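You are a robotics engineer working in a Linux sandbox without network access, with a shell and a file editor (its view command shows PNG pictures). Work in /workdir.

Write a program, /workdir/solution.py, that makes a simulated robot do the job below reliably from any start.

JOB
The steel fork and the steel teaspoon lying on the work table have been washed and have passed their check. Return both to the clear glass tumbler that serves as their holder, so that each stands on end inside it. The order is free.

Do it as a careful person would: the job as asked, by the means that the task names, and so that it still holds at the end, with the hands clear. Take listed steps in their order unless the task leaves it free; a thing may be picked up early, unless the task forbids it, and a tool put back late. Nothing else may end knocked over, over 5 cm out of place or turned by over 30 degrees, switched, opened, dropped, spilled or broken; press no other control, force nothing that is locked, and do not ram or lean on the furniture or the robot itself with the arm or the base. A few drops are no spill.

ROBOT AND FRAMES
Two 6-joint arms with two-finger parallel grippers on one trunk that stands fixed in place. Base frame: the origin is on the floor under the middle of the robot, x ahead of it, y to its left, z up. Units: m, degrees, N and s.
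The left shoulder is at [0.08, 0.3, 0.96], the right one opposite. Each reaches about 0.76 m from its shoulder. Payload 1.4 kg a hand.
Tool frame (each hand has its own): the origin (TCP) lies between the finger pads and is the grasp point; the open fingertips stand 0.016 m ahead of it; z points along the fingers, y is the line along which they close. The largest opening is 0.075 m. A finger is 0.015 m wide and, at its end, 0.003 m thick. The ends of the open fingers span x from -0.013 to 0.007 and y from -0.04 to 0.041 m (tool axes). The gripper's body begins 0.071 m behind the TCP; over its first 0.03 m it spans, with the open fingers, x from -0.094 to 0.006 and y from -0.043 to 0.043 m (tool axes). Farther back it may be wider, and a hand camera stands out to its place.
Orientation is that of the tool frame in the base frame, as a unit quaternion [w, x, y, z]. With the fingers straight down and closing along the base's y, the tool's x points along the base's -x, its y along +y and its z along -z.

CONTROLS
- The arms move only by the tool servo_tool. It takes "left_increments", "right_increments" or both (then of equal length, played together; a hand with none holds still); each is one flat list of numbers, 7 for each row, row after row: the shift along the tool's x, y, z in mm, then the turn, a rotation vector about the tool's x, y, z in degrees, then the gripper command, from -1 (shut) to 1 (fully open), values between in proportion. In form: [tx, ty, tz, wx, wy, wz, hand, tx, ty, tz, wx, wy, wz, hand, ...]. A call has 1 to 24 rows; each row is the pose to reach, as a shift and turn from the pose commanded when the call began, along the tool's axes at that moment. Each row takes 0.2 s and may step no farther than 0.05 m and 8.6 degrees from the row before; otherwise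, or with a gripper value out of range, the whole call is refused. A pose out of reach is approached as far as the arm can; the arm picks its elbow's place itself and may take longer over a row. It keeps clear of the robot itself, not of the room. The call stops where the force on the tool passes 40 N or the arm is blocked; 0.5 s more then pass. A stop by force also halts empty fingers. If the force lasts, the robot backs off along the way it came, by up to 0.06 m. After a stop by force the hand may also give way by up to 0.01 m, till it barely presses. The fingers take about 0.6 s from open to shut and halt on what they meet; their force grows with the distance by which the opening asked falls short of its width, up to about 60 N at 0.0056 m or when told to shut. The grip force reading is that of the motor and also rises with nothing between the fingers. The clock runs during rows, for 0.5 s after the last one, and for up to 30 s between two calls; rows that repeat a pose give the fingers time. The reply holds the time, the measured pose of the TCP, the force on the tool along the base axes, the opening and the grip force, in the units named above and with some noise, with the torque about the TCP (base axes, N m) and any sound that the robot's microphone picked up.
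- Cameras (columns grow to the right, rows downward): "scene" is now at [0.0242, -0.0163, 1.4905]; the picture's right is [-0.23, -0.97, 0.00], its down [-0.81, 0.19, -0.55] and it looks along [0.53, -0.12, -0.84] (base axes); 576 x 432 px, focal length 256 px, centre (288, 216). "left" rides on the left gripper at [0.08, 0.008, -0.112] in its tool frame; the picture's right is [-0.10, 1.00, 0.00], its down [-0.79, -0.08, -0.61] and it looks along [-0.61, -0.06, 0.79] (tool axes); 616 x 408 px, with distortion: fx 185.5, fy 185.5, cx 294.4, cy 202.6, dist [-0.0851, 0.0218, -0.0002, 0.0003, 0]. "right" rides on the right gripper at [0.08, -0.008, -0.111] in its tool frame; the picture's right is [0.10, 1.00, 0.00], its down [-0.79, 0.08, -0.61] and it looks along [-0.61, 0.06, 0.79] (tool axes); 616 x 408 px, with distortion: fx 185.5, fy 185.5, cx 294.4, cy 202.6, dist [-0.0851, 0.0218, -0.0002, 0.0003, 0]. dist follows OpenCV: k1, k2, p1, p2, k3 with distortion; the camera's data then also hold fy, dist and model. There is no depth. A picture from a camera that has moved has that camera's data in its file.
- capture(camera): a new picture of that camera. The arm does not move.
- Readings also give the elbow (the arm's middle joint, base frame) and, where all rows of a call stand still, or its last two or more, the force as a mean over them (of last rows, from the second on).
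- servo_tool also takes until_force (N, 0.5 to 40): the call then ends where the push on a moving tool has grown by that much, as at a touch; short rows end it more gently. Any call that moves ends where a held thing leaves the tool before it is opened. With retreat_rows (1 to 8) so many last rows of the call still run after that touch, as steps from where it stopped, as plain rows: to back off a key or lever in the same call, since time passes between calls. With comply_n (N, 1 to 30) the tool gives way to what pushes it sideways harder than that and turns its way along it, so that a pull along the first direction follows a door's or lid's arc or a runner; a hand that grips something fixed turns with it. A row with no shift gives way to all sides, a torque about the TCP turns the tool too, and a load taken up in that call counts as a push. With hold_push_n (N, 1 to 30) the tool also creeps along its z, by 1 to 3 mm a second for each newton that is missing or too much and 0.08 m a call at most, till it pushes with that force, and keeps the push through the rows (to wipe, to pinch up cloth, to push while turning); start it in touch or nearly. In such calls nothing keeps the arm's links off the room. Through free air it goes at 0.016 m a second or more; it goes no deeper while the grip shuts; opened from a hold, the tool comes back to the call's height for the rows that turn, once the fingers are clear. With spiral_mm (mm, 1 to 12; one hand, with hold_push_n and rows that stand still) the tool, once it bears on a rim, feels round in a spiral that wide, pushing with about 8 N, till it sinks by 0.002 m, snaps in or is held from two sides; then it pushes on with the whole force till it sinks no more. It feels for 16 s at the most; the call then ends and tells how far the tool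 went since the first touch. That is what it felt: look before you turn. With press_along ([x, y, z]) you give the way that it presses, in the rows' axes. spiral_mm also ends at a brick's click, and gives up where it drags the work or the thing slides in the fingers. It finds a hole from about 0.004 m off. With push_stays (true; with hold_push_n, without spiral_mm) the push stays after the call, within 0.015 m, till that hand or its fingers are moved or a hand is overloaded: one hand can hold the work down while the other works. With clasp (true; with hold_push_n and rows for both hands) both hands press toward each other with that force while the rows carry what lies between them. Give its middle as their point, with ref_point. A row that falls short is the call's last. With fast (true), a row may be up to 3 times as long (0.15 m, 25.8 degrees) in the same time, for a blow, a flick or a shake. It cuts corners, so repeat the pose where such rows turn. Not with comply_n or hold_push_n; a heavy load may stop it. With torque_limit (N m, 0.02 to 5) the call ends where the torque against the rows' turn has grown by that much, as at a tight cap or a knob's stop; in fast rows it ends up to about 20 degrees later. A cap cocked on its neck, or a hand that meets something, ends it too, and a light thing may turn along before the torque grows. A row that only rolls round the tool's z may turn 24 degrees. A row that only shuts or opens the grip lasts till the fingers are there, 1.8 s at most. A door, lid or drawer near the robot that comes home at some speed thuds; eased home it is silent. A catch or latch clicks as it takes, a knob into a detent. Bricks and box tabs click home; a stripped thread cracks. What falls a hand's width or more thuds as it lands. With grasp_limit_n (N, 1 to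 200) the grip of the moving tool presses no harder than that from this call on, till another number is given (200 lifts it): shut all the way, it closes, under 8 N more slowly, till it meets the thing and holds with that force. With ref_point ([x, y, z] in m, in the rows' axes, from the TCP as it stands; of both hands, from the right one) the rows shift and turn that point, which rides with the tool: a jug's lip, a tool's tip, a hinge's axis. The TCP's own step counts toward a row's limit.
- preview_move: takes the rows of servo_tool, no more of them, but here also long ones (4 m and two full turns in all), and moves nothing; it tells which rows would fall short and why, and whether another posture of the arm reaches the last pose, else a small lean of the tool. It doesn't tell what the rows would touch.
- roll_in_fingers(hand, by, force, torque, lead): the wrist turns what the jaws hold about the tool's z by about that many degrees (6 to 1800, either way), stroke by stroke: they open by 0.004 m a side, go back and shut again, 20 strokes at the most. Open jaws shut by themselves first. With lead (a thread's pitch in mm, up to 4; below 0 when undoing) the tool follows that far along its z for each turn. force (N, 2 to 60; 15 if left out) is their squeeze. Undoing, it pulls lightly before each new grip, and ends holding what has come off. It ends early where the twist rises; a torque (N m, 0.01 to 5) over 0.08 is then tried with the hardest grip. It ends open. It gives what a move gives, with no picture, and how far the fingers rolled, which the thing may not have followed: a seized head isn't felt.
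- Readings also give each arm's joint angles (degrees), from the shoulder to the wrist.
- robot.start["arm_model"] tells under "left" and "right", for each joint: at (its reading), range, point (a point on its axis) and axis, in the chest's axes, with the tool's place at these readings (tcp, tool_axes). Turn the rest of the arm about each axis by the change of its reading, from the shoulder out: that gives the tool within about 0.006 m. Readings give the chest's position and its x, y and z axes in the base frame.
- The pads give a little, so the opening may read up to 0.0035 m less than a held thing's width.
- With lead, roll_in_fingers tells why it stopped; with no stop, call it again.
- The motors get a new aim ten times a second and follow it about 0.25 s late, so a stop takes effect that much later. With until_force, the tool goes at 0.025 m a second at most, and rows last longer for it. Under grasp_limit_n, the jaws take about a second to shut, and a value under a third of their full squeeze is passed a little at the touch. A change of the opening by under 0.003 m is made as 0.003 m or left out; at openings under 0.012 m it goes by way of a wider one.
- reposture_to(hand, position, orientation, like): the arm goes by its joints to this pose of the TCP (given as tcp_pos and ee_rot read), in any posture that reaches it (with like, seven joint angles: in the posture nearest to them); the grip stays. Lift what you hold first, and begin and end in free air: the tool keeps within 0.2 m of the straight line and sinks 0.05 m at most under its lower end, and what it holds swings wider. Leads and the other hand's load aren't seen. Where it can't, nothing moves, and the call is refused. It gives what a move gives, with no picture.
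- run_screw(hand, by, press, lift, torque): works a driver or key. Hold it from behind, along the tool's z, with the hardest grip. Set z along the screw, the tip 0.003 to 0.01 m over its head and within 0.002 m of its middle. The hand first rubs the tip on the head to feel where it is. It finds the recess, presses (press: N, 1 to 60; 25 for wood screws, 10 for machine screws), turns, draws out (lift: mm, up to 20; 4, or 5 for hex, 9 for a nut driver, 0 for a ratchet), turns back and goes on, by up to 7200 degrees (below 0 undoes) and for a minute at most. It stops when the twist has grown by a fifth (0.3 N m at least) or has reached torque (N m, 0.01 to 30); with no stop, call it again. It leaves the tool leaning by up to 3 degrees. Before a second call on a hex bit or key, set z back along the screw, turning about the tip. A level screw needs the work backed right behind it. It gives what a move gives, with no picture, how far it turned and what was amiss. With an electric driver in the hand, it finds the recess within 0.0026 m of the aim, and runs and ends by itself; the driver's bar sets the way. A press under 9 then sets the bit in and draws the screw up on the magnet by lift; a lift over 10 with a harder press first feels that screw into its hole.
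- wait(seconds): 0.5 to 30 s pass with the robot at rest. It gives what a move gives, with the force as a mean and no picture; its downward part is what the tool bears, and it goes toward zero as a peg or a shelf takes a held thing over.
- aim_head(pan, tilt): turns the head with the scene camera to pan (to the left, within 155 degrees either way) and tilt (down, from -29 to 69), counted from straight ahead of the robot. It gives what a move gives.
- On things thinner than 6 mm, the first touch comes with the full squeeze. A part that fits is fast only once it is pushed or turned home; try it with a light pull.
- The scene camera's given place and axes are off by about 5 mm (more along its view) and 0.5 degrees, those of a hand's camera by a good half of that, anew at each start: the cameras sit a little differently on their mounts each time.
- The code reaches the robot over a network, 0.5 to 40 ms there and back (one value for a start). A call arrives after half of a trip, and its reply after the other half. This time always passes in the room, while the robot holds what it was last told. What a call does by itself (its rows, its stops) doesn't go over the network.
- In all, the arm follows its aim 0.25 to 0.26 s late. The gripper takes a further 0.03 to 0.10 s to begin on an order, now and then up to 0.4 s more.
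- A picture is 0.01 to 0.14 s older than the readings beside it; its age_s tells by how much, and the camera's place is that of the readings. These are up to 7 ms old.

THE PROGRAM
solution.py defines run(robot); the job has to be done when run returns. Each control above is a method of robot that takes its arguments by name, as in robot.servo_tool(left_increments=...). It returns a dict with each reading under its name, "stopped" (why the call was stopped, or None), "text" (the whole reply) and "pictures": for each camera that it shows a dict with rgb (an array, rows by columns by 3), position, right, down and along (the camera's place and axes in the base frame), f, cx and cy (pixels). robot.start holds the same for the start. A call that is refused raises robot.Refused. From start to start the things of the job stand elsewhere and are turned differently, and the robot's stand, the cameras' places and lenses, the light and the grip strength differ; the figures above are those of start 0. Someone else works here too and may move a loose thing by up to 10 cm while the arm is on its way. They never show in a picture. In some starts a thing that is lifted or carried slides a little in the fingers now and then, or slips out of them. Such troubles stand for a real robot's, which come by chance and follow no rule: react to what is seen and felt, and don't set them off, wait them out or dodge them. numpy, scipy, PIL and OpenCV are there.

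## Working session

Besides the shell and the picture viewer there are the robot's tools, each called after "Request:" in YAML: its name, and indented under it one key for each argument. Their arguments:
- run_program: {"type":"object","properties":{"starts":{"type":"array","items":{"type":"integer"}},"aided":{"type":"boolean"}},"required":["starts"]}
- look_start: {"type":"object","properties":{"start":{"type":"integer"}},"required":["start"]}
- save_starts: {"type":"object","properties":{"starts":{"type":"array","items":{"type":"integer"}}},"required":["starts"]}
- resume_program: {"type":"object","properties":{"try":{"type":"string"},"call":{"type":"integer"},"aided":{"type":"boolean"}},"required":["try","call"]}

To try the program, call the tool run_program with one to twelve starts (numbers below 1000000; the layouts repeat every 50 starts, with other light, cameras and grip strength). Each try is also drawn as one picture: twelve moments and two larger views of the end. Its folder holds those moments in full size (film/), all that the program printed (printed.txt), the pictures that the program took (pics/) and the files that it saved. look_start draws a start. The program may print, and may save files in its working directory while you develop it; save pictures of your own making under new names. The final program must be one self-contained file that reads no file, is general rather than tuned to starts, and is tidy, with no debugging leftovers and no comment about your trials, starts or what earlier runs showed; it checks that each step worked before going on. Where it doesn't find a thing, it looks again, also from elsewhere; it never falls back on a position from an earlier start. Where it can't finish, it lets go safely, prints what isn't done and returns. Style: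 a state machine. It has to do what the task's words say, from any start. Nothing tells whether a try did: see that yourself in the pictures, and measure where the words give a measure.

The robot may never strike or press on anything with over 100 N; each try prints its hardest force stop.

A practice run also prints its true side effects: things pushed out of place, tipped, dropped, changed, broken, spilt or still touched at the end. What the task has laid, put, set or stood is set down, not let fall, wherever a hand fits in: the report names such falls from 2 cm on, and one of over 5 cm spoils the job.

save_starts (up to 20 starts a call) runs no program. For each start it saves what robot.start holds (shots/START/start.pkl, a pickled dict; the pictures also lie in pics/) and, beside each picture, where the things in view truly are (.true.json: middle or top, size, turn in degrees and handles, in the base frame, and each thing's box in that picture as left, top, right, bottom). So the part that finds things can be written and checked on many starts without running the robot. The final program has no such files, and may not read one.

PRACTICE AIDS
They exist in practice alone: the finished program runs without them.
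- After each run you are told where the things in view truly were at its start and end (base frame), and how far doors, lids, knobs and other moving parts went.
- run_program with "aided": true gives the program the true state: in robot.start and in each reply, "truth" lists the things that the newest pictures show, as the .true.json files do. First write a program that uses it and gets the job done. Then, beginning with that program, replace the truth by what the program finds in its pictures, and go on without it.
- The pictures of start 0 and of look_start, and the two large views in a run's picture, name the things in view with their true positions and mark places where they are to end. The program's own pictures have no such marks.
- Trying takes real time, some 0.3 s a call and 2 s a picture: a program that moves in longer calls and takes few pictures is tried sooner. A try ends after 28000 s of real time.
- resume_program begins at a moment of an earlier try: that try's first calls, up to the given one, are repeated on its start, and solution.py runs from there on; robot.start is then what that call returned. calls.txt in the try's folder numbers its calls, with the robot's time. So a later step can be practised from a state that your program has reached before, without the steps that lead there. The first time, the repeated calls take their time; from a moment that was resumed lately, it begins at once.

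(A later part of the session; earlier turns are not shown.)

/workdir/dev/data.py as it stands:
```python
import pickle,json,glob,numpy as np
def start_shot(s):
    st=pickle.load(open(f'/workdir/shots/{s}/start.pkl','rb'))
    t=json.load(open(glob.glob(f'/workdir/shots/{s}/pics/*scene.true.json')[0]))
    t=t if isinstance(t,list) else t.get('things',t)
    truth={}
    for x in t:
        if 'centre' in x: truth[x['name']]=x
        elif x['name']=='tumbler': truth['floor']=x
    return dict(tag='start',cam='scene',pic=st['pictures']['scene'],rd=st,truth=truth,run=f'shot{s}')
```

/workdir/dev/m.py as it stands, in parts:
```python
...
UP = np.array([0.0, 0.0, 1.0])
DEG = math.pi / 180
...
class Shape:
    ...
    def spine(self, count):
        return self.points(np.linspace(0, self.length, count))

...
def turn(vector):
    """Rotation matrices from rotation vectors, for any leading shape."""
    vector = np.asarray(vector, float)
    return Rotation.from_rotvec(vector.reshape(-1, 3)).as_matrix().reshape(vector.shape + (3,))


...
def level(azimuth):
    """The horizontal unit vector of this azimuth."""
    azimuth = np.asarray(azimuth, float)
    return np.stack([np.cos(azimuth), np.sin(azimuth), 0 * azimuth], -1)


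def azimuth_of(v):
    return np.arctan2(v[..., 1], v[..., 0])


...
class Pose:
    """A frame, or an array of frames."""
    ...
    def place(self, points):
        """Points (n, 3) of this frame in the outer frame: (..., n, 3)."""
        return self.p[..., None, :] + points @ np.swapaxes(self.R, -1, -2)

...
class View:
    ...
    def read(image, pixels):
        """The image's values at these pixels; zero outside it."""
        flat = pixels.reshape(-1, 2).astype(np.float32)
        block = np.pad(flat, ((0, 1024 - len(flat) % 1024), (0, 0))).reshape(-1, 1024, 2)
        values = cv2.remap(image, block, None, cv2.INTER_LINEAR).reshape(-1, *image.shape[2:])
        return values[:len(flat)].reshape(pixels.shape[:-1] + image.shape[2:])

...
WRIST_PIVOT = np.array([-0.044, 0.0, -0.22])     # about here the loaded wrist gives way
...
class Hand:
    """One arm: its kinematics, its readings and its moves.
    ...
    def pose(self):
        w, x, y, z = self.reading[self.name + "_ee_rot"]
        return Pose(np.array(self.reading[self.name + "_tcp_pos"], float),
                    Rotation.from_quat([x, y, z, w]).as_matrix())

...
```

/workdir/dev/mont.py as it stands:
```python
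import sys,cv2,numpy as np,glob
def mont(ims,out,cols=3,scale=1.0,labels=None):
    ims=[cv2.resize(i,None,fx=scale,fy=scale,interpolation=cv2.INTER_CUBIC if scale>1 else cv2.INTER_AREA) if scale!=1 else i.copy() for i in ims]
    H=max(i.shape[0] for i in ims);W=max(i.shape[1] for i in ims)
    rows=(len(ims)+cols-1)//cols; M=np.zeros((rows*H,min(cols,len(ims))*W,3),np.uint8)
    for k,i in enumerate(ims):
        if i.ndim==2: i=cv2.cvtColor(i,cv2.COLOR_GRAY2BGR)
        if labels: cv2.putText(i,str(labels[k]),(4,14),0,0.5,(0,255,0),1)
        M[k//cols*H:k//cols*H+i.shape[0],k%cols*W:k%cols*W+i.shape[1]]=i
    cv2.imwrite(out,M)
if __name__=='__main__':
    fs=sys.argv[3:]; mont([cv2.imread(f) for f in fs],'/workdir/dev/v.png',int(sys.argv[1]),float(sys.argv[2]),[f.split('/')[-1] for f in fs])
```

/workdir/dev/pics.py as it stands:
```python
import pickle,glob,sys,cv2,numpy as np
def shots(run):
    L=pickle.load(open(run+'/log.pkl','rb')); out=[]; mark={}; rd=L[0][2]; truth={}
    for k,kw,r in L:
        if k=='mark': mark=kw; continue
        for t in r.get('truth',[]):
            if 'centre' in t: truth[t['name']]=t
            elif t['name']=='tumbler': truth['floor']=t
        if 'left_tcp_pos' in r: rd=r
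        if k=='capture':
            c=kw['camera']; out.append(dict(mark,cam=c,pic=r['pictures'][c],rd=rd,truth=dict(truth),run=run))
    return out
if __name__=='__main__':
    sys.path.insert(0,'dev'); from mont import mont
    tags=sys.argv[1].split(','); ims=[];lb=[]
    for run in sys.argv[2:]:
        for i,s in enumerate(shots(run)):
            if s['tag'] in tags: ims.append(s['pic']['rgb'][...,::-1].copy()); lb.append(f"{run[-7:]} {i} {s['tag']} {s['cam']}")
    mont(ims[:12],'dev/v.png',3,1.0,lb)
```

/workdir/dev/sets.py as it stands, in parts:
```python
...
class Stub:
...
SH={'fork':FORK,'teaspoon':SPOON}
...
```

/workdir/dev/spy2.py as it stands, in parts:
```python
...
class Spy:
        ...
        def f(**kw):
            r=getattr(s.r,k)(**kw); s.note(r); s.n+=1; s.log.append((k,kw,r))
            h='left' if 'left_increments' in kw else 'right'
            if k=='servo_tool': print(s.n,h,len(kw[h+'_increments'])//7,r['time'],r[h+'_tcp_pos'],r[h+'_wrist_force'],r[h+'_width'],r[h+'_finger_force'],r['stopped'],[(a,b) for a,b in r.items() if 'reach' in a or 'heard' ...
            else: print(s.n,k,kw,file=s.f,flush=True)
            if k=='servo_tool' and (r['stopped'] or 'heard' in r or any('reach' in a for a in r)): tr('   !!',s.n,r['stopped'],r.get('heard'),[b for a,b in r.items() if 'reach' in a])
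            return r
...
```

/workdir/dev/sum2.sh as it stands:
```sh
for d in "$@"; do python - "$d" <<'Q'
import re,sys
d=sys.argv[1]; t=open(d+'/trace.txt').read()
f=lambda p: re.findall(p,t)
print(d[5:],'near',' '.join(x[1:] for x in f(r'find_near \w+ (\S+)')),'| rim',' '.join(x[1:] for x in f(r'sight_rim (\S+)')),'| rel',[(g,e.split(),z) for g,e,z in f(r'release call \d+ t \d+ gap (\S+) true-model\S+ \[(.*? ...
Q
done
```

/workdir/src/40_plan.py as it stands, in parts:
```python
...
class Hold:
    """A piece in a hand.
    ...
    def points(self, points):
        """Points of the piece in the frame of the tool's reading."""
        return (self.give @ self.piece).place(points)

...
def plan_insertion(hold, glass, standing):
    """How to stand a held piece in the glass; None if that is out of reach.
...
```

```bash
cd /workdir; sh dev/sum2.sh runs/025*; grep -h END runs/025*/trace.txt; tail -32 runs/025_start83/trace.txt | cut -c1-200; grep -n -B12 -A3 "met something" runs/025_start115/trace.txt | cut -c1-200
```

```text
025_start109 near .82 .68 0.01 .88 .78 .78 .65 .78 .84 | rim .63 .87 | rel [(6.6, [0, 3, -1], 0.913), (8.1, [-6, 9, 3], 0.908)] | scouts 0 | stand 0.39 0.44 0.22
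025_start112 near .87 .85 .86 .84 .90 .88 | rim .87 .84 | rel [(6.7, [-3, -2, -3], 0.909), (8.0, [-4, 0, 1], 0.931)] | scouts 0 | stand 0.28 0.57 0.21
025_start115 near 0.09 .63 .69 .74 .86 .80 .85 .83 .87 .68 .74 .77 .72 .77 .53 .71 .89 .89 .89 .84 .77 .85 .85 .85 .86 .85 .92 .87 | rim .75 .66 .71 | rel [(1.9, [5, 4, -4], 0.91), (8.1, [5, 1, 1], 0.91)] | scouts 0 | stand 0.38 0.44 0.22
025_start121 near .41 .90 .85 .83 .89 .78 .76 .85 .83 | rim .89 .87 | rel [(6.8, [-1, 0, 1], 0.914), (8.6, [-1, 1, 2], 0.908)] | scouts 0 | stand 0.43 0.52 0.25
025_start127 near .84 .88 .73 .67 | rim .86 .68 | rel [(6.3, [-4, -1, 2], 0.916), (8.1, [-6, -3, 1], 0.911)] | scouts 0 | stand 0.44 0.49 0.27
025_start128 near .75 .72 .91 .83 | rim .87 .80 | rel [(6.6, [-7, 1, -1], 0.918), (7.8, [-5, -1, 1], 0.921)] | scouts 0 | stand 0.23 0.33 0.10
025_start133 near .87 .78 .65 .86 .89 .87 | rim .87 .80 | rel [(6.5, [-5, -1, 1], 0.912), (7.6, [-3, -6, 0], 0.932)] | scouts 0 | stand 0.45 0.56 0.29
025_start138 near .88 .75 .60 .79 | rim .74 .92 | rel [(6.5, [-5, 4, -1], 0.914), (8.0, [-1, 4, 5], 0.919)] | scouts 0 | stand 0.39 0.59 0.22
025_start140 near .72 .77 .51 .76 .69 .71 .39 .89 .87 .82 .72 .92 .90 | rim .88 .88 | rel [(6.7, [-3, 2, 0], 0.915), (8.5, [-8, 1, 1], 0.93)] | scouts 0 | stand 0.28 0.52 0.19
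025_start145 near .51 .89 .80 .84 .89 | rim .87 .88 | rel [(6.3, [-5, 3, -1], 0.915), (7.9, [-8, -2, 3], 0.913)] | scouts 0 | stand 0.36 0.48 0.25
025_start77 near .88 .89 .80 .75 .63 .58 .46 .36 .61 .66 .88 .87 | rim .83 .75 | rel [(6.0, [-3, 6, 2], 0.922), (7.2, [0, 3, 4], 0.907)] | scouts 0 | stand 0.33 0.42 0.17
025_start83 near .83 .67 .67 .64 .73 .44 .51 .50 .47 .24 .27 | rim .74 .68 .48 .61 .46 .61 | rel [(6.8, [3, -4, -5], 0.91), (2.4, [6, -8, -3], 0.912)] | scouts 1 | stand 0.26 0.04 -0.11
END 119 220.5 [('fork', array([ 28, -11,  -1]), [0.902, 1.079], 58), ('teaspoon', array([ 27,  -9, -17]), [0.905, 1.044], 72)]
END 87 164.4 [('fork', array([31,  0, -2]), [0.902, 1.079], 58), ('teaspoon', array([ 29,  -5, -17]), [0.906, 1.045], 71)]
END 287 558.6 [('fork', array([30, -6, -2]), [0.902, 1.079], 58), ('teaspoon', array([ 10, -10, -25]), [0.91, 1.024], 132)]
END 104 191.7 [('fork', array([26, 14, -1]), [0.902, 1.08], 59), ('teaspoon', array([ 25,  13, -17]), [0.906, 1.044], 70)]
END 66 122.4 [('fork', array([ 26, -17,  -2]), [0.902, 1.079], 58), ('teaspoon', array([ 29,  -5, -16]), [0.907, 1.046], 87)]
END 70 135.5 [('fork', array([25,  5,  3]), [0.903, 1.086], 62), ('teaspoon', array([ 26,  12, -16]), [0.908, 1.043], 67)]
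END 93 174.4 [('fork', array([31,  3, -2]), [0.902, 1.079], 58), ('teaspoon', array([ 27,  11, -16]), [0.906, 1.046], 72)]
END 65 114.1 [('fork', array([ 27, -16,  -2]), [0.902, 1.078], 58), ('teaspoon', array([ 27, -10, -17]), [0.905, 1.045], 74)]
END 139 261.4 [('fork', array([30, -8, -1]), [0.902, 1.079], 58), ('teaspoon', array([ 24, -19, -15]), [0.906, 1.047], 74)]
END 69 128.1 [('fork', array([30, -7, -2]), [0.902, 1.079], 58), ('teaspoon', array([ 29,   4, -15]), [0.907, 1.046], 91)]
END 130 239.0 [('fork', array([29, -1,  0]), [0.902, 1.082], 60), ('teaspoon', array([ 29,  -3, -17]), [0.906, 1.045], 71)]
END 146 310.5 [('fork', array([-12,  25,   2]), [0.903, 1.084], 61), ('teaspoon', array([-13,  21, -19]), [0.904, 1.041], 75)]
scout call 134 t 261   
    look left call 136 
      sight_rim 0.48 give [ 1.8 -8.9 -0.2] glass [  9 -16]
      find_standing teaspoon 0.45 at [ 0.741 -0.026  0.973] hd -95 err [  5 -18   0] yaw -113.0 tilt 75 z [0.904, 1.041]
      find_standing fork 0.20 at [ 0.743 -0.014  0.996] hd -107 err [  6 -10   2] yaw -61.0 tilt 61 z [0.903, 1.084]
      find_standing fork -0.11 at [ 0.788 -0.026  0.998] hd -120 err [ 51 -22   4] yaw -61.0 tilt 61 z [0.903, 1.084]
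      find_lying teaspoon 0.41 at [ 0.88  -0.275  0.907] hd 127 err [ 144 -266  -66] yaw -113.0 tilt 75 z [0.904, 1.041]
      find_lying fork 0.14 at [ 0.881 -0.276  0.911] hd 124 err [ 144 -272  -83] yaw -61.0 tilt 61 z [0.903, 1.084]
    look right call 139 
      sight_rim 0.61 give [0.1 3.2 0.4] glass [-9  0]
      find_standing teaspoon 0.17 at [ 0.731 -0.007  0.972] hd -114 err [-5  1 -1] yaw -113.0 tilt 75 z [0.904, 1.041]
      find_standing fork -0.01 at [ 0.708 -0.014  1.005] hd -86 err [-29 -10  11] yaw -61.0 tilt 61 z [0.903, 1.084]
      find_lying teaspoon 0.31 at [0.593 0.258 0.907] hd -95 err [-143  266  -66] yaw -113.0 tilt 75 z [0.904, 1.041]
      find_lying fork 0.16 at [0.596 0.233 0.911] hd -92 err [-141  237  -83] yaw -61.0 tilt 61 z [0.903, 1.084]
    look left call 142 
      sight_rim 0.46 give [ 1.  -7.  -1.2] glass [ 12 -17]
      find_standing teaspoon 0.39 at [ 0.75  -0.026  0.971] hd -106 err [ 14 -18  -2] yaw -113.0 tilt 75 z [0.904, 1.041]
      find_standing fork 0.24 at [ 0.749 -0.017  0.99 ] hd -54 err [ 12 -13  -4] yaw -61.0 tilt 61 z [0.903, 1.084]
      find_standing fork -0.06 at [ 0.784 -0.023  0.995] hd -113 err [ 47 -19   1] yaw -61.0 tilt 61 z [0.903, 1.084]
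      find_lying teaspoon 0.30 at [ 0.881 -0.262  0.907] hd 128 err [ 145 -254  -66] yaw -113.0 tilt 75 z [0.904, 1.041]
      find_lying fork 0.09 at [ 0.88  -0.262  0.911] hd 126 err [ 143 -258  -83] yaw -61.0 tilt 61 z [0.903, 1.084]
    look right call 145 
      sight_rim 0.61 give [-0.1  3.  -1.4] glass [-7  1]
      find_standing teaspoon 0.26 at [ 0.733 -0.007  0.972] hd -110 err [-3  1 -1] yaw -113.0 tilt 75 z [0.904, 1.041]
      find_standing fork 0.04 at [ 0.709 -0.022  0.992] hd 10 err [-28 -18  -2] yaw -61.0 tilt 61 z [0.903, 1.084]
      find_standing fork -0.11 at [ 0.712 -0.016  0.99 ] hd -32 err [-25 -12  -4] yaw -61.0 tilt 61 z [0.903, 1.084]
      find_lying teaspoon 0.30 at [0.582 0.24  0.907] hd -94 err [-154  248  -66] yaw -113.0 tilt 75 z [0.904, 1.041]
      find_lying fork 0.14 at [0.585 0.226 0.911] hd -91 err [-152  230  -83] yaw -61.0 tilt 61 z [0.903, 1.084]
plan call 146 t 310   
finish call 146 t 310   
report call 146 t 310   
END 146 310.5 [('fork', array([-12,  25,   2]), [0.903, 1.084], 61), ('teaspoon', array([-13,  21, -19]), [0.904, 1.041], 75)]
197-    look right call 225 
198-      find_near fork 0.86 at [ 0.459 -0.124  0.917] hd -120 err [4 5 6] yaw -124.0 tilt 0 z [0.9, 0.922]
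199-pinch call 225 t 447   
200-    look right call 231 
201-      find_near fork 0.85 at [ 0.459 -0.125  0.912] hd -120 err [4 4 1] yaw -124.0 tilt 0 z [0.9, 0.922]
202-sight call 233 t 459 gap 7.8  
203-    look right call 235 
204-      sight_rim 0.66 give [-2.5  6.1  1.8] glass [-7 13]
205-insert call 235 t 463 gap 7.8 true-model(ahead,left,up) [16  6 -7] z [0.981, 1.153] tilt 55 lag -2 cost 4.4
206-    look scene call 240 true-model(ahead,left,up) [12  5  3] z [1.029, 1.227] tilt 99 lag 8
207-      find_rim 0.65 [ 4 10]
208-      find_rim 0.65 [ 4 10]
209:  SETBACK Setback('the fork met something on its way down')
210-recover call 244 t 477 gap 7.8  
211-survey call 253 t 494   
212-    look scene call 256 
```

View /workdir/runs/025_start83/film.png

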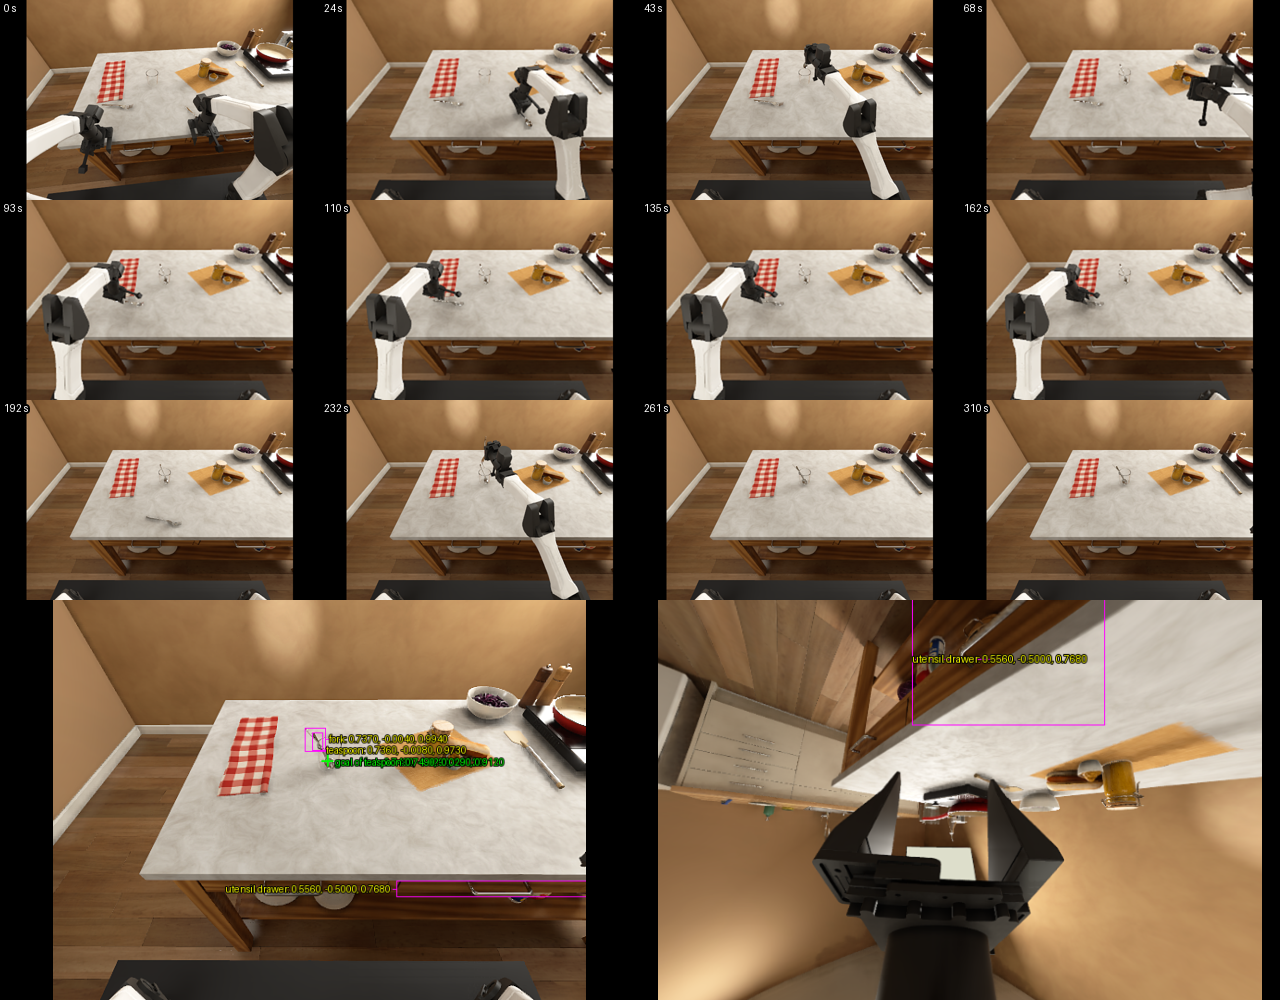

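```bash
cd /workdir; grep -v find_lying runs/025_start83/trace.txt | head -90 | cut -c1-200; python dev/ins.py runs/025_start115 234 247 | cut -c1-220
```

```text
rise call 0 t 0   
survey call 2 t 4   
    look scene call 6 
      find_rim 0.89 [-15  -3]
plan call 6 t 13   
      grasp right z [-0.12  0.   -0.99] x [ 0.99  0.   -0.12] st 0.094 awk 0.0 lay None 0.0s
approach call 6 t 13   
    look right call 8 
      find_near teaspoon 0.83 at [ 0.464 -0.234  0.905] hd -156 err [ 5  3 -2] yaw -157.0 tilt 0 z [0.9, 0.914]
pinch call 8 t 19   
    look right call 14 
      find_near teaspoon 0.67 at [ 0.463 -0.234  0.906] hd -156 err [ 4  3 -1] yaw -157.0 tilt 0 z [0.9, 0.914]
sight call 16 t 31 gap 6.8  
    look right call 18 
      sight_rim 0.74 give [0.8 3.6 1.6] glass [-6 -2]
insert call 18 t 35 gap 6.8 true-model(ahead,left,up) [ 2 -3 -6] z [1.011, 1.139] tilt 59 lag 2 cost 1.1
    look scene call 22 true-model(ahead,left,up) [ 3  0 -5] z [1.016, 1.156] tilt 88 lag 3
      find_rim 0.89 [-16  -2]
      find_rim 0.89 [-16  -2]
release call 29 t 53 gap 6.8 true-model(ahead,left,up) [ 3 -4 -5] z [0.91, 1.05] tilt 79 lag 11 
survey call 33 t 64   
    look scene call 37 
      find_rim 0.85 [-15  -2]
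      find_standing teaspoon 0.51 at [ 0.747 -0.026  0.967] hd -146 err [-14  -3   0] yaw -147.0 tilt 54 z [0.907, 1.028]
plan call 37 t 72   
      grasp left z [-0.23  0.14 -0.96] x [ 0.97  0.03 -0.23] st 0.126 awk 0.3 lay None 0.0s
approach call 37 t 72   
    look left call 39 
      find_near fork 0.67 at [0.54  0.185 0.9  ] hd -104 err [-23  -8 -11] yaw -102.0 tilt 0 z [0.9, 0.922]
pinch call 39 t 78   
    look left call 47 
      find_near fork 0.64 at [0.558 0.192 0.907] hd -102 err [-5 -1 -4] yaw -102.0 tilt 0 z [0.9, 0.922]
    look left call 58 
      find_near fork 0.73 at [0.561 0.191 0.908] hd -103 err [-2 -2 -3] yaw -102.0 tilt 0 z [0.9, 0.922]
   !! 60 stopped in row 9 (left hand): the held thing left the tool; the commanded pose is now the measured one None []
  SETBACK Setback('the left hand was stopped: stopped in row 9 (left hand): the held thing left the tool; the commanded pose is now the measured one')
recover call 60 t 110 gap 0.0  
survey call 61 t 112   
    look scene call 64 
      find_rim 0.86 [-15  -2]
      find_standing teaspoon 0.53 at [ 0.747 -0.026  0.967] hd -147 err [-14  -3   0] yaw -147.0 tilt 54 z [0.907, 1.028]
plan call 64 t 118   
      grasp left z [-0.12  0.14 -0.98] x [ 0.99  0.02 -0.12] st 0.126 awk 0.2 lay None 1.8s
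approach call 64 t 118   
    look left call 66 
      find_near fork 0.44 at [0.551 0.186 0.911] hd -100 err [-14  -7   2] yaw -103.0 tilt 99 z [0.89, 0.928]
      find_near fork/down 0.37 at [0.552 0.186 0.905] hd -102 err [-13  -7  -4] yaw -103.0 tilt 99 z [0.89, 0.928]
      find_near fork/edge 0.79 at [0.552 0.192 0.898] hd -105 err [-13  -1 -11] yaw -103.0 tilt 99 z [0.89, 0.928]
      find_near fork/edge 0.42 at [0.556 0.188 0.906] hd -95 err [-9 -5 -3] yaw -103.0 tilt 99 z [0.89, 0.928]
pinch call 66 t 127   
    look left call 77 
      find_near fork 0.51 at [0.562 0.191 0.909] hd -99 err [-3 -2  0] yaw -103.0 tilt 99 z [0.89, 0.928]
      find_near fork/down 0.27 at [0.566 0.199 0.902] hd -98 err [ 1  6 -7] yaw -103.0 tilt 99 z [0.89, 0.928]
      find_near fork/edge 0.60 at [0.562 0.187 0.904] hd -103 err [-3 -6 -5] yaw -103.0 tilt 99 z [0.89, 0.928]
      find_near fork/edge 0.35 at [0.569 0.201 0.902] hd -95 err [ 4  8 -7] yaw -103.0 tilt 99 z [0.89, 0.928]
plan call 78 t 149   
      grasp left z [ 0.    0.17 -0.98] x [1. 0. 0.] st 0.102 awk 0.3 lay (array([0.43, 0.  , 0.9 ]), -105) 2.1s
approach call 78 t 149   
    look left call 80 
      find_near fork 0.50 at [0.563 0.191 0.908] hd -102 err [-2 -2 -1] yaw -103.0 tilt 99 z [0.89, 0.928]
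      find_near fork/down 0.41 at [0.563 0.191 0.908] hd -102 err [-2 -2 -1] yaw -103.0 tilt 99 z [0.89, 0.928]
      find_near fork/edge 0.84 at [0.561 0.193 0.908] hd -105 err [-4  0 -1] yaw -103.0 tilt 99 z [0.89, 0.928]
      find_near fork/edge 0.47 at [0.567 0.198 0.907] hd -96 err [ 2  5 -2] yaw -103.0 tilt 99 z [0.89, 0.928]
pinch call 80 t 154   
    look left call 89 
      find_near fork 0.47 at [0.564 0.199 0.908] hd -101 err [-1  6 -1] yaw -103.0 tilt 99 z [0.89, 0.928]
      find_near fork/down 0.30 at [0.565 0.193 0.904] hd -98 err [ 0  0 -5] yaw -103.0 tilt 99 z [0.89, 0.928]
      find_near fork/edge 0.58 at [0.563 0.198 0.906] hd -105 err [-2  5 -3] yaw -103.0 tilt 99 z [0.89, 0.928]
      find_near fork/edge 0.38 at [0.569 0.198 0.905] hd -95 err [ 4  5 -4] yaw -103.0 tilt 99 z [0.89, 0.928]
lay call 91 t 174 gap 2.4  
survey call 99 t 186   
    look scene call 102 
      find_rim 0.86 [-16  -2]
      find_standing teaspoon 0.53 at [ 0.747 -0.026  0.968] hd -146 err [-14  -3   1] yaw -147.0 tilt 54 z [0.907, 1.028]
plan call 102 t 192   
      grasp right z [-0.34  0.   -0.94] x [ 0.94  0.   -0.34] st 0.126 awk 0.3 lay None 0.0s
approach call 102 t 192   
    look right call 105 
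      find_near fork 0.24 at [ 0.417 -0.042  0.9  ] hd -113 err [-18 -25  -9] yaw -109.0 tilt 99 z [0.89, 0.928]
      find_near fork/down 0.25 at [ 0.417 -0.04   0.896] hd -113 err [-18 -23 -13] yaw -109.0 tilt 99 z [0.89, 0.928]
      find_near fork/edge 0.63 at [0.433 0.    0.912] hd -109 err [-2 17  3] yaw -109.0 tilt 99 z [0.89, 0.928]
      find_near fork/edge 0.45 at [ 0.422 -0.039  0.896] hd -108 err [-13 -22 -13] yaw -109.0 tilt 99 z [0.89, 0.928]
pinch call 105 t 201   
    look right call 110 
      find_near fork 0.27 at [ 0.433 -0.003  0.918] hd -104 err [-2 14  9] yaw -109.0 tilt 99 z [0.89, 0.928]
      find_near fork/down 0.27 at [ 0.433 -0.008  0.913] hd -104 err [-2  9  4] yaw -109.0 tilt 99 z [0.89, 0.928]
      find_near fork/edge 0.62 at [ 0.431 -0.002  0.913] hd -109 err [-4 15  4] yaw -109.0 tilt 99 z [0.89, 0.928]
      find_near fork/edge 0.30 at [ 0.436 -0.009  0.913] hd -97 err [1 8 4] yaw -109.0 tilt 99 z [0.89, 0.928]
sight call 112 t 220 gap 2.4  
    look right call 114 
234 r d [  15. -111.  231.] q [48.  30.3 33.7] rows 15 tcp [-122.   67.  202.] pitch 22 F [-9. -5. -6.] w 7.8 g [ 0.765 -0.08 ] | t c [ -1. -14.  54.] tilt 132 z [0.91, 1.023] | f c [-129.   63.  155.] tilt 55 z [0.981, 
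236 r d [  55. -101.   86.] q [ 59.2  39.1 -29.5] rows 19 tcp [ -3.   6. 253.] pitch -21 F [3. 2. 2.] w 7.8 g [ 0.765 -0.08 ] | t c [ -1. -14.  54.] tilt 132 z [0.91, 1.023] | f c [ 19.  16. 209.] tilt 98 z [1.022, 1.219
237 r d [ 1. -4.  1.] q [ 59.1  39.7 -29.9] rows 1 tcp [ -1.   0. 251.] pitch -21 F [-5. -2. -1.] w 7.8 g [ 0.765 -0.08 ] | t c [ -1. -14.  54.] tilt 132 z [0.91, 1.023] | f c [ 21.  11. 206.] tilt 98 z [1.02, 1.217]
238 r d [-0.  1.  4.] q [ 58.9  38.2 -29.2] rows 2 tcp [ -3.  -0. 262.] pitch -22 F [-6. -2. -1.] w 7.8 g [ 0.765 -0.08 ] | t c [ -1. -14.  54.] tilt 132 z [0.91, 1.023] | f c [ 20.  10. 219.] tilt 99 z [1.032, 1.229]
239 r d [ 1.  2. -8.] q [ 59.4  37.9 -29.3] rows 2 tcp [ -1.   0. 260.] pitch -22 F [-0.  0.  2.] w 7.8 g [ 0.765 -0.08 ] | t c [ -1. -14.  54.] tilt 132 z [0.91, 1.023] | f c [ 21.  10. 216.] tilt 99 z [1.029, 1.227]
241 r d [  0.   1. -26.] q [ 60.6  44.1 -36.4] rows 7 tcp [  3.   2. 221.] pitch -22 F [6. 1. 1.] w 7.8 g [ 0.765 -0.08 ] | t c [ -1. -14.  54.] tilt 132 z [0.909, 1.023] | f c [ 26.  12. 177.] tilt 99 z [0.991, 1.188]
242 r d [ -3.  -1. -19.] q [ 59.   50.  -43.3] rows 7 tcp [ -4.   1. 219.] pitch -24 F [9. 2. 0.] w 7.8 g [ 0.765 -0.08 ] | t c [ -1. -14.  54.] tilt 132 z [0.909, 1.023] | f c [ 21.  10. 177.] tilt 101 z [0.99, 1.187]
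243 r d [  7.   5. -31.] q [ 59.5  49.6 -43.3] rows 5 tcp [ -4.   2. 217.] pitch -24 F [-7. -2.  0.] w 7.8 g [ 0.765 -0.08 ] | t c [ -1. -14.  54.] tilt 132 z [0.91, 1.023] | f c [ 22.  11. 177.] tilt 102 z [0.991, 1.187
244 r d [-10.  -4.  33.] q [ 59.4  50.1 -44.6] rows 4 tcp [ -5.   3. 219.] pitch -25 F [ 1. -1. -1.] w 7.8 g [ 0.765 -0.08 ] | t c [ -1. -14.  54.] tilt 132 z [0.91, 1.023] | f c [ 21.  10. 177.] tilt 102 z [0.991, 1.187
245 r d [ 1. -2. -2.] q [ 59.1  50.3 -44.1] rows 2 tcp [ -4.  -1. 219.] pitch -25 F [-1. -0. -0.] w 7.8 g [ 0.765 -0.08 ] | t c [ -1. -14.  54.] tilt 132 z [0.909, 1.023] | f c [ 21.  10. 177.] tilt 102 z [0.991, 1.187]
246 r d [ 4.  1. 19.] q [ 59.1  45.5 -36.7] rows 6 tcp [ -1.   2. 229.] pitch -22 F [-10.  -3.  -2.] w 7.8 g [ 0.765 -0.08 ] | t c [ -1. -14.  54.] tilt 132 z [0.909, 1.023] | f c [ 23.  11. 185.] tilt 99 z [0.999, 1.196
247 r d [-0. -1. 26.] q [ 59.2  39.6 -30.5] rows 6 tcp [ -1.   0. 253.] pitch -22 F [-10.  -3.  -3.] w 7.8 g [ 0.765 -0.08 ] | t c [ -1. -14.  54.] tilt 132 z [0.909, 1.023] | f c [ 21.  10. 210.] tilt 99 z [1.023, 1.22]
```

```bash
cd /workdir; grep -v find_lying runs/025_start115/trace.txt | cut -c1-170 | sed -n 1,200p
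```

```text
rise call 0 t 0   
survey call 2 t 4   
    look scene call 6 
      find_rim 0.68 [ 3 12]
plan call 6 t 13   
      grasp right z [ 0.5  -0.15 -0.85] x [-0.87 -0.09 -0.49] st 0.078 awk 1.2 lay (array([ 0.43, -0.15,  0.9 ]), 90) 1.3s
approach call 6 t 13   
    look right call 9 
      find_near teaspoon -0.09 at [ 0.618 -0.063  0.921] hd 52 err [-22 -32  14] yaw 42.0 tilt 13 z [0.897, 0.918]
      find_near teaspoon/down -0.08 at [ 0.603 -0.056  0.913] hd 61 err [-37 -25   6] yaw 42.0 tilt 13 z [0.897, 0.918]
      find_near teaspoon/edge 0.24 at [ 0.635 -0.049  0.933] hd 43 err [ -5 -18  26] yaw 42.0 tilt 13 z [0.897, 0.918]
      find_near teaspoon/edge 0.05 at [ 0.627 -0.05   0.924] hd 57 err [-13 -19  17] yaw 42.0 tilt 13 z [0.897, 0.918]
  SETBACK Setback('the teaspoon is not where it was seen')
recover call 9 t 22   
survey call 9 t 22   
    look scene call 13 
      find_rim 0.69 [ 3 12]
plan call 13 t 32   
      grasp right z [ 0.64 -0.26 -0.72] x [-0.77 -0.22 -0.6 ] st 0.078 awk 2.7 lay (array([ 0.43, -0.15,  0.9 ]), 90) 1.4s
approach call 13 t 32   
    look right call 16 
      find_near teaspoon 0.63 at [ 0.656 -0.016  0.917] hd 48 err [16 15 10] yaw 42.0 tilt 13 z [0.897, 0.918]
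plan call 16 t 42   
      grasp right z [ 0.64 -0.38 -0.66] x [-0.77 -0.32 -0.56] st 0.078 awk 4.3 lay (array([ 0.43, -0.15,  0.9 ]), 90) 1.3s
approach call 16 t 42   
    look right call 18 
      find_near teaspoon 0.69 at [ 0.649 -0.022  0.92 ] hd 46 err [ 9  9 13] yaw 42.0 tilt 13 z [0.897, 0.918]
pinch call 18 t 46   
    look right call 23 
      find_near teaspoon 0.74 at [ 0.644 -0.027  0.923] hd 46 err [ 4  4 16] yaw 42.0 tilt 13 z [0.897, 0.918]
lay call 25 t 56 gap 1.9  
survey call 30 t 66   
    look scene call 34 
      find_rim 0.69 [ 3 12]
plan call 34 t 74   
      grasp right z [-0.12  0.   -0.99] x [ 0.99  0.   -0.12] st 0.094 awk 0.0 lay None 0.0s
approach call 34 t 74   
    look right call 36 
      find_near teaspoon 0.86 at [ 0.437 -0.15   0.907] hd 108 err [-3  6  0] yaw 107.0 tilt 18 z [0.896, 0.919]
pinch call 36 t 80   
    look right call 44 
      find_near teaspoon 0.80 at [ 0.437 -0.152  0.909] hd 108 err [-3  4  2] yaw 107.0 tilt 18 z [0.896, 0.919]
sight call 46 t 93 gap 6.3  
   !! 47 stopped in row 7 (right hand): the held thing left the tool; the commanded pose is now the measured one None []
  SETBACK Setback('the right hand was stopped: stopped in row 7 (right hand): the held thing left the tool; the commanded pose is now the measured one')
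recover call 47 t 96 gap 0.0  
survey call 48 t 97   
    look scene call 51 
      find_rim 0.67 [ 3 12]
plan call 51 t 103   
      grasp right z [-0.12  0.   -0.99] x [ 0.99  0.   -0.12] st 0.094 awk 0.0 lay None 0.0s
approach call 51 t 103   
    look right call 53 
      find_near teaspoon 0.85 at [ 0.472 -0.146  0.903] hd 128 err [-3  4 -4] yaw 123.0 tilt 13 z [0.897, 0.918]
pinch call 53 t 109   
    look right call 61 
      find_near teaspoon 0.83 at [ 0.471 -0.148  0.909] hd 127 err [-4  2  2] yaw 123.0 tilt 13 z [0.897, 0.918]
sight call 63 t 124 gap 6.3  
    look right call 65 
      sight_rim 0.75 give [-1.7  5.2  1.6] glass [-10  11]
insert call 65 t 128 gap 6.3 true-model(ahead,left,up) [10  4 -5] z [1.002, 1.131] tilt 60 lag -7 cost 1.3
    look scene call 69 true-model(ahead,left,up) [11 10 -3] z [1.018, 1.16] tilt 103 lag 4
      find_rim 0.57 [ 3 12]
      find_rim 0.59 [  44 -119]
release call 76 t 147 gap 1.9 true-model(ahead,left,up) [ 5  4 -4] z [0.91, 1.052] tilt 101 lag 5 
survey call 80 t 158   
    look scene call 84 
      find_rim 0.69 [ 3 14]
      find_standing teaspoon 0.35 at [ 0.761 -0.08   0.968] hd 90 err [-3 14  2] yaw 93.0 tilt 132 z [0.91, 1.023]
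plan call 84 t 165   
      grasp right z [-0.34  0.13 -0.93] x [ 0.94  0.05 -0.34] st 0.126 awk 0.5 lay None 1.9s
approach call 84 t 165   
    look right call 87 
      find_near fork 0.87 at [0.431 0.076 0.921] hd -69 err [ 4 20 10] yaw -72.0 tilt 0 z [0.9, 0.922]
plan call 87 t 178   
      grasp left z [ 0.34  0.   -0.94] x [-0.94  0.   -0.34] st 0.102 awk 0.5 lay (array([ 0.43, -0.03,  0.9 ]), -90) 2.0s
approach call 87 t 178   
    look left call 92 
      find_near fork 0.68 at [0.426 0.047 0.905] hd -73 err [-1 -9 -6] yaw -72.0 tilt 0 z [0.9, 0.922]
pinch call 92 t 197   
    look left call 99 
      find_near fork 0.74 at [0.419 0.062 0.914] hd -72 err [-8  6  3] yaw -72.0 tilt 0 z [0.9, 0.922]
    look left call 106 
      find_near fork 0.77 at [0.425 0.049 0.913] hd -72 err [-2 -7  2] yaw -72.0 tilt 0 z [0.9, 0.922]
    look left call 117 
      find_near fork 0.72 at [0.422 0.053 0.913] hd -72 err [-5 -3  2] yaw -72.0 tilt 0 z [0.9, 0.922]
lay call 119 t 230 gap 6.3  
   !! 120 stopped in row 5 (left hand): the held thing left the tool; the commanded pose is now the measured one None []
  SETBACK Setback('the left hand was stopped: stopped in row 5 (left hand): the held thing left the tool; the commanded pose is now the measured one')
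recover call 120 t 232 gap 0.0  
survey call 121 t 235   
    look scene call 125 
      find_rim 0.67 [ 3 14]
      find_standing teaspoon 0.37 at [ 0.761 -0.08   0.968] hd 90 err [-3 14  2] yaw 93.0 tilt 132 z [0.91, 1.023]
plan call 125 t 243   
      grasp right z [-0.34  0.13 -0.93] x [ 0.94  0.05 -0.34] st 0.126 awk 0.5 lay None 2.0s
approach call 125 t 243   
    look right call 128 
      find_near fork 0.77 at [0.424 0.085 0.923] hd -75 err [ 4 23 12] yaw -79.0 tilt 0 z [0.9, 0.922]
plan call 128 t 255   
      grasp left z [ 0.17  0.17 -0.97] x [-0.98  0.03 -0.17] st 0.102 awk 0.6 lay (array([ 0.43, -0.03,  0.9 ]), -90) 1.9s
approach call 128 t 255   
    look left call 133 
      find_near fork 0.53 at [0.419 0.052 0.907] hd -79 err [ -1 -10  -4] yaw -79.0 tilt 0 z [0.9, 0.922]
      find_near fork/down 0.48 at [0.42  0.051 0.901] hd -79 err [  0 -11 -10] yaw -79.0 tilt 0 z [0.9, 0.922]
      find_near fork/edge 0.46 at [0.418 0.056 0.931] hd -81 err [-2 -6 20] yaw -79.0 tilt 0 z [0.9, 0.922]
      find_near fork/edge 0.41 at [0.416 0.071 0.909] hd -75 err [-4  9 -2] yaw -79.0 tilt 0 z [0.9, 0.922]
pinch call 133 t 274   
    look left call 141 
      find_near fork 0.71 at [0.418 0.054 0.915] hd -79 err [-2 -8  4] yaw -79.0 tilt 0 z [0.9, 0.922]
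   !! 143 stopped in row 6 (left hand): the held thing left the tool; the commanded pose is now the measured one None []
  SETBACK Setback('the left hand was stopped: stopped in row 6 (left hand): the held thing left the tool; the commanded pose is now the measured one')
recover call 143 t 289 gap 0.0  
survey call 144 t 291   
    look scene call 148 
      find_rim 0.69 [ 3 14]
      find_standing teaspoon 0.35 at [ 0.761 -0.08   0.968] hd 89 err [-3 14  2] yaw 93.0 tilt 132 z [0.91, 1.023]
plan call 148 t 299   
      grasp right z [-0.34  0.16 -0.93] x [ 0.94  0.06 -0.34] st 0.102 awk 0.6 lay (array([ 0.43, -0.06,  0.9 ]), -90) 2.2s
approach call 148 t 299   
    look right call 151 
      find_near fork 0.89 at [0.418 0.081 0.921] hd -76 err [ 0 15 10] yaw -79.0 tilt 0 z [0.9, 0.922]
pinch call 151 t 311   
    look right call 158 
      find_near fork 0.89 at [0.417 0.081 0.918] hd -75 err [-1 15  7] yaw -79.0 tilt 0 z [0.9, 0.922]
lay call 160 t 326 gap 6.7  
survey call 166 t 336   
    look scene call 170 
      find_rim 0.72 [ 2 14]
      find_standing teaspoon 0.39 at [ 0.765 -0.082  0.968] hd 83 err [ 1 12  2] yaw 93.0 tilt 132 z [0.91, 1.023]
plan call 170 t 345   
      grasp right z [-0.23  0.   -0.97] x [ 0.97  0.   -0.23] st 0.126 awk 0.1 lay None 0.0s
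approach call 170 t 345   
    look right call 173 
      find_near fork 0.89 at [ 0.424 -0.047  0.915] hd -90 err [ 4 16  4] yaw -93.0 tilt 0 z [0.9, 0.922]
pinch call 173 t 354   
    look right call 179 
      find_near fork 0.84 at [ 0.423 -0.051  0.914] hd -90 err [ 3 12  3] yaw -93.0 tilt 0 z [0.9, 0.922]
    look right call 187 
      find_near fork 0.77 at [ 0.422 -0.05   0.914] hd -90 err [ 2 13  3] yaw -93.0 tilt 0 z [0.9, 0.922]
    look right call 194 
      find_near fork 0.85 at [ 0.422 -0.05   0.914] hd -89 err [ 2 13  3] yaw -93.0 tilt 0 z [0.9, 0.922]
sight call 196 t 386 gap 8.5  
   !! 197 stopped in row 11 (right hand): the held thing left the tool; the commanded pose is now the measured one None []
  SETBACK Setback('the right hand was stopped: stopped in row 11 (right hand): the held thing left the tool; the commanded pose is now the measured one')
recover call 197 t 389 gap 0.0  
survey call 198 t 391   
    look scene call 202 
      find_rim 0.68 [ 2 13]
      find_standing teaspoon 0.39 at [ 0.764 -0.081  0.968] hd 90 err [ 0 13  2] yaw 93.0 tilt 132 z [0.91, 1.023]
plan call 202 t 398   
      grasp right z [-0.5   0.   -0.87] x [ 0.87  0.   -0.5 ] st 0.102 awk 0.7 lay (array([ 0.46, -0.12,  0.9 ]), -120) 2.0s
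approach call 202 t 398   
    look right call 205 
      find_near fork 0.85 at [ 0.52  -0.007  0.918] hd -123 err [3 6 7] yaw -126.0 tilt 0 z [0.9, 0.922]
pinch call 205 t 409   
    look right call 212 
      find_near fork 0.85 at [ 0.521 -0.006  0.919] hd -123 err [4 7 8] yaw -126.0 tilt 0 z [0.9, 0.922]
lay call 214 t 423 gap 6.3  
survey call 219 t 432   
    look scene call 222 
      find_rim 0.66 [ 2 14]
      find_standing teaspoon 0.37 at [ 0.762 -0.08   0.968] hd 91 err [-2 14  2] yaw 93.0 tilt 132 z [0.91, 1.023]
plan call 222 t 438   
      grasp right z [-0.23  0.   -0.97] x [ 0.97  0.   -0.23] st 0.126 awk 0.1 lay None 0.0s
approach call 222 t 438   
    look right call 225 
      find_near fork 0.86 at [ 0.459 -0.124  0.917] hd -120 err [4 5 6] yaw -124.0 tilt 0 z [0.9, 0.922]
pinch call 225 t 447   
    look right call 231 
      find_near fork 0.85 at [ 0.459 -0.125  0.912] hd -120 err [4 4 1] yaw -124.0 tilt 0 z [0.9, 0.922]
sight call 233 t 459 gap 7.8  
    look right call 235 
      sight_rim 0.66 give [-2.5  6.1  1.8] glass [-7 13]
insert call 235 t 463 gap 7.8 true-model(ahead,left,up) [16  6 -7] z [0.981, 1.153] tilt 55 lag -2 cost 4.4
    look scene call 240 true-model(ahead,left,up) [12  5  3] z [1.029, 1.227] tilt 99 lag 8
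      find_rim 0.65 [ 4 10]
      find_rim 0.65 [ 4 10]
  SETBACK Setback('the fork met something on its way down')
recover call 244 t 477 gap 7.8  
survey call 253 t 494   
    look scene call 256 
      find_rim 0.69 [ 2 13]
      find_standing teaspoon 0.37 at [ 0.765 -0.081  0.968] hd 92 err [ 1 13  2] yaw 93.0 tilt 132 z [0.909, 1.023]
plan call 256 t 500   
      grasp right z [-0.23  0.   -0.97] x [ 0.97  0.   -0.23] st 0.126 awk 0.1 lay None 0.0s
approach call 256 t 500   
    look right call 259 
      find_near fork 0.92 at [ 0.463 -0.124  0.915] hd -121 err [6 8 4] yaw -124.0 tilt 0 z [0.9, 0.922]
pinch call 259 t 509   
    look right call 265 
      find_near fork 0.87 at [ 0.461 -0.127  0.913] hd -121 err [4 5 2] yaw -124.0 tilt 0 z [0.9, 0.922]
sight call 267 t 521 gap 8.5  
    look right call 269 
      sight_rim 0.71 give [-1.8  5.5  2.4] glass [-10  12]
insert call 269 t 524 gap 8.5 true-model(ahead,left,up) [12  7 -6] z [0.983, 1.156] tilt 55 lag 1 cost 4.6
    look scene call 272 true-model(ahead,left,up) [9 9 0] z [1.022, 1.219] tilt 97 lag -19
      find_rim 0.72 [ 1 11]
      find_rim 0.72 [ 1 11]
release call 279 t 540 gap 8.1 true-model(ahead,left,up) [5 1 1] z [0.91, 1.107] tilt 81 lag 5 
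```

```bash
cd /workdir; cat > dev/t45.py <<'E'
from sets import *
import re
for run in sys.argv[1:]:
    L=pickle.load(open('/workdir/'+run+'/log.pkl','rb')); t=open('/workdir/'+run+'/trace.txt').read()
    gives=[]; last=None
    for line in t.split('\n'):
        m_=re.search(r'sight_rim (\S+) give \[(.*?)\]',line)
        if m_ and (last is None or float(m_[1])>last[0]): last=(float(m_[1]),np.array(m_[2].split(),float))
        if line.startswith(('sight','scout','survey')): last=None
        if line.startswith('insert'): cur=last
        m_=re.search(r'look scene call \d+ true-model\S+ \[(.*?)\]',line)
        if m_: gives.append((cur[1],m_[1]))
    k=0
    for i,x in enumerate(L):
        if x[0]=='mark' and x[1].get('tag')=='insert':
            d=x[1]; rd=[y for y in L[:i] if y[0]=='servo_tool'][-1][2]; h=Hand(Stub(rd),d['hand']); sh=SH[d['shape']]
            G=turn(gives[k][0]*DEG); hold=Hold(h,sh,d['station'],Pose(*d['piece']),Pose(WRIST_PIVOT-G@WRIST_PIVOT,G)); g=d['glass']
            sp=[Pose(*v).place(SH[n].spine(24)) for n,v in d['in_glass'].items()]
            ins=plan_insertion(hold,g,sp); a=level(azimuth_of(g-h.base)); F=np.array([a,np.cross(UP,a),UP])
            o=hold.points(sh.spine(1)); f=lambda P:(F@(P.place(o)[0]-g)*1000).round()
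            print(run[5:],sh.name[0],'plan tip',ins and f(ins.above),'pitch',ins and round(-np.arcsin(ins.above.R[2,2])/DEG),'measured',f(h.pose),'pitch',round(-np.arcsin(h.pose.R[2,2])/DEG),'err',gives[k][1],'inside',ins and f(ins.inside),ins and round(ins.cost,1))
            k+=1
E
cd dev; python t45.py $(cd ..; ls -d runs/025*)
```

```text
025_start109 t plan tip [-6. -0. 30.] pitch -8 measured [-6.  1. 30.] pitch -8 err -1  6  1 inside [-21.  -0. -77.] 1.4
025_start109 f plan tip [-9. -0. 30.] pitch -6 measured [-10.   3.  28.] pitch -6 err -6  4  3 inside [-18.  -6. -79.] 1.8
025_start112 t plan tip [-3. -0. 30.] pitch 2 measured [-2.  1. 29.] pitch 2 err -3 -3 -2 inside [  0.   0. -77.] 0.4
025_start112 f plan tip [-12.  -0.  30.] pitch -12 measured [-13.   1.  31.] pitch -12 err -4 -3  1 inside [-21.   0. -79.] 1.3
025_start115 t plan tip [-6. -0. 30.] pitch -6 measured [-5. -1. 31.] pitch -6 err 11 10 -3 inside [  6.   0. -75.] 1.3
025_start115 f plan tip [ 6.  0. 30.] pitch -22 measured [ 5. -1. 35.] pitch -22 err 12  5  3 inside [ -9.  12. -79.] 4.4
025_start115 f plan tip [ 6.  0. 30.] pitch -22 measured [ 1. -2. 31.] pitch -20 err 9 9 0 inside [ -9.  12. -79.] 4.6
025_start121 t plan tip [-3. -0. 30.] pitch 22 measured [-3. -1. 29.] pitch 22 err -1  2  1 inside [  6.   0. -75.] 0.9
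025_start121 f plan tip [-12.   0.  30.] pitch 12 measured [-13.  -0.  29.] pitch 12 err 0 3 2 inside [-21.  -0. -79.] 1.4
025_start127 t plan tip [-3. -0. 30.] pitch 2 measured [-4. -1. 31.] pitch 2 err -4  0  3 inside [  3.   0. -75.] 1.0
025_start127 f plan tip [-9.  0. 30.] pitch -22 measured [-9.  1. 31.] pitch -22 err -7 -6  1 inside [-21.   0. -79.] 2.1
025_start128 t plan tip [-9.  0. 30.] pitch -10 measured [-9.  0. 31.] pitch -10 err -5  3 -1 inside [-21.   0. -72.] 4.1
025_start128 f plan tip [-12.  -0.  30.] pitch -24 measured [-12.  -1.  31.] pitch -24 err -5  2  1 inside [-21.   0. -69.] 5.4
025_start133 t plan tip [-3.  0. 30.] pitch -6 measured [-2.  1. 32.] pitch -6 err -5  2  1 inside [  3.   0. -78.] 0.7
025_start133 f plan tip [-12.  -0.  30.] pitch -16 measured [-11.  -1.  30.] pitch -16 err -3 -2  0 inside [-21.  -0. -79.] 1.7
025_start138 t plan tip [-3.  0. 30.] pitch 6 measured [-3. -2. 31.] pitch 6 err -3  5 -1 inside [  0.   0. -74.] 1.0
025_start138 f plan tip [-12.  -0.  30.] pitch 6 measured [-14.   0.  32.] pitch 6 err -1  0  5 inside [-21.  -6. -79.] 2.0
025_start140 t plan tip [-3. -0. 30.] pitch 22 measured [-4. -0. 30.] pitch 22 err -3  1  0 inside [  3.   0. -75.] 0.9
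025_start140 f plan tip [-12.   0.  30.] pitch 12 measured [-12.  -0.  31.] pitch 12 err -5 -2  0 inside [-21.   0. -79.] 1.3
025_start145 t plan tip [-3. -0. 30.] pitch 4 measured [-2. -1. 28.] pitch 4 err -5  4  0 inside [  3.   0. -74.] 1.0
025_start145 f plan tip [-9. -0. 30.] pitch -4 measured [-9. -0. 29.] pitch -4 err -7 -8  4 inside [-18.  -6. -79.] 2.4
025_start77 t plan tip [-6. -0. 30.] pitch 2 measured [-5. -0. 33.] pitch 2 err -4  6  3 inside [  0.   0. -71.] 2.2
025_start77 f plan tip [-9. -0. 30.] pitch -4 measured [-10.  -0.  29.] pitch -4 err 0 4 4 inside [-21.   0. -79.] 1.5
025_start83 t plan tip [-6. -0. 30.] pitch -6 measured [-6. -2. 29.] pitch -6 err  3  0 -5 inside [-21.  -0. -78.] 1.1
025_start83 f plan tip [-9. -0. 30.] pitch -20 measured [-10.  -1.  29.] pitch -19 err  6 -3 -3 inside [-21.   0. -79.] 1.5
```

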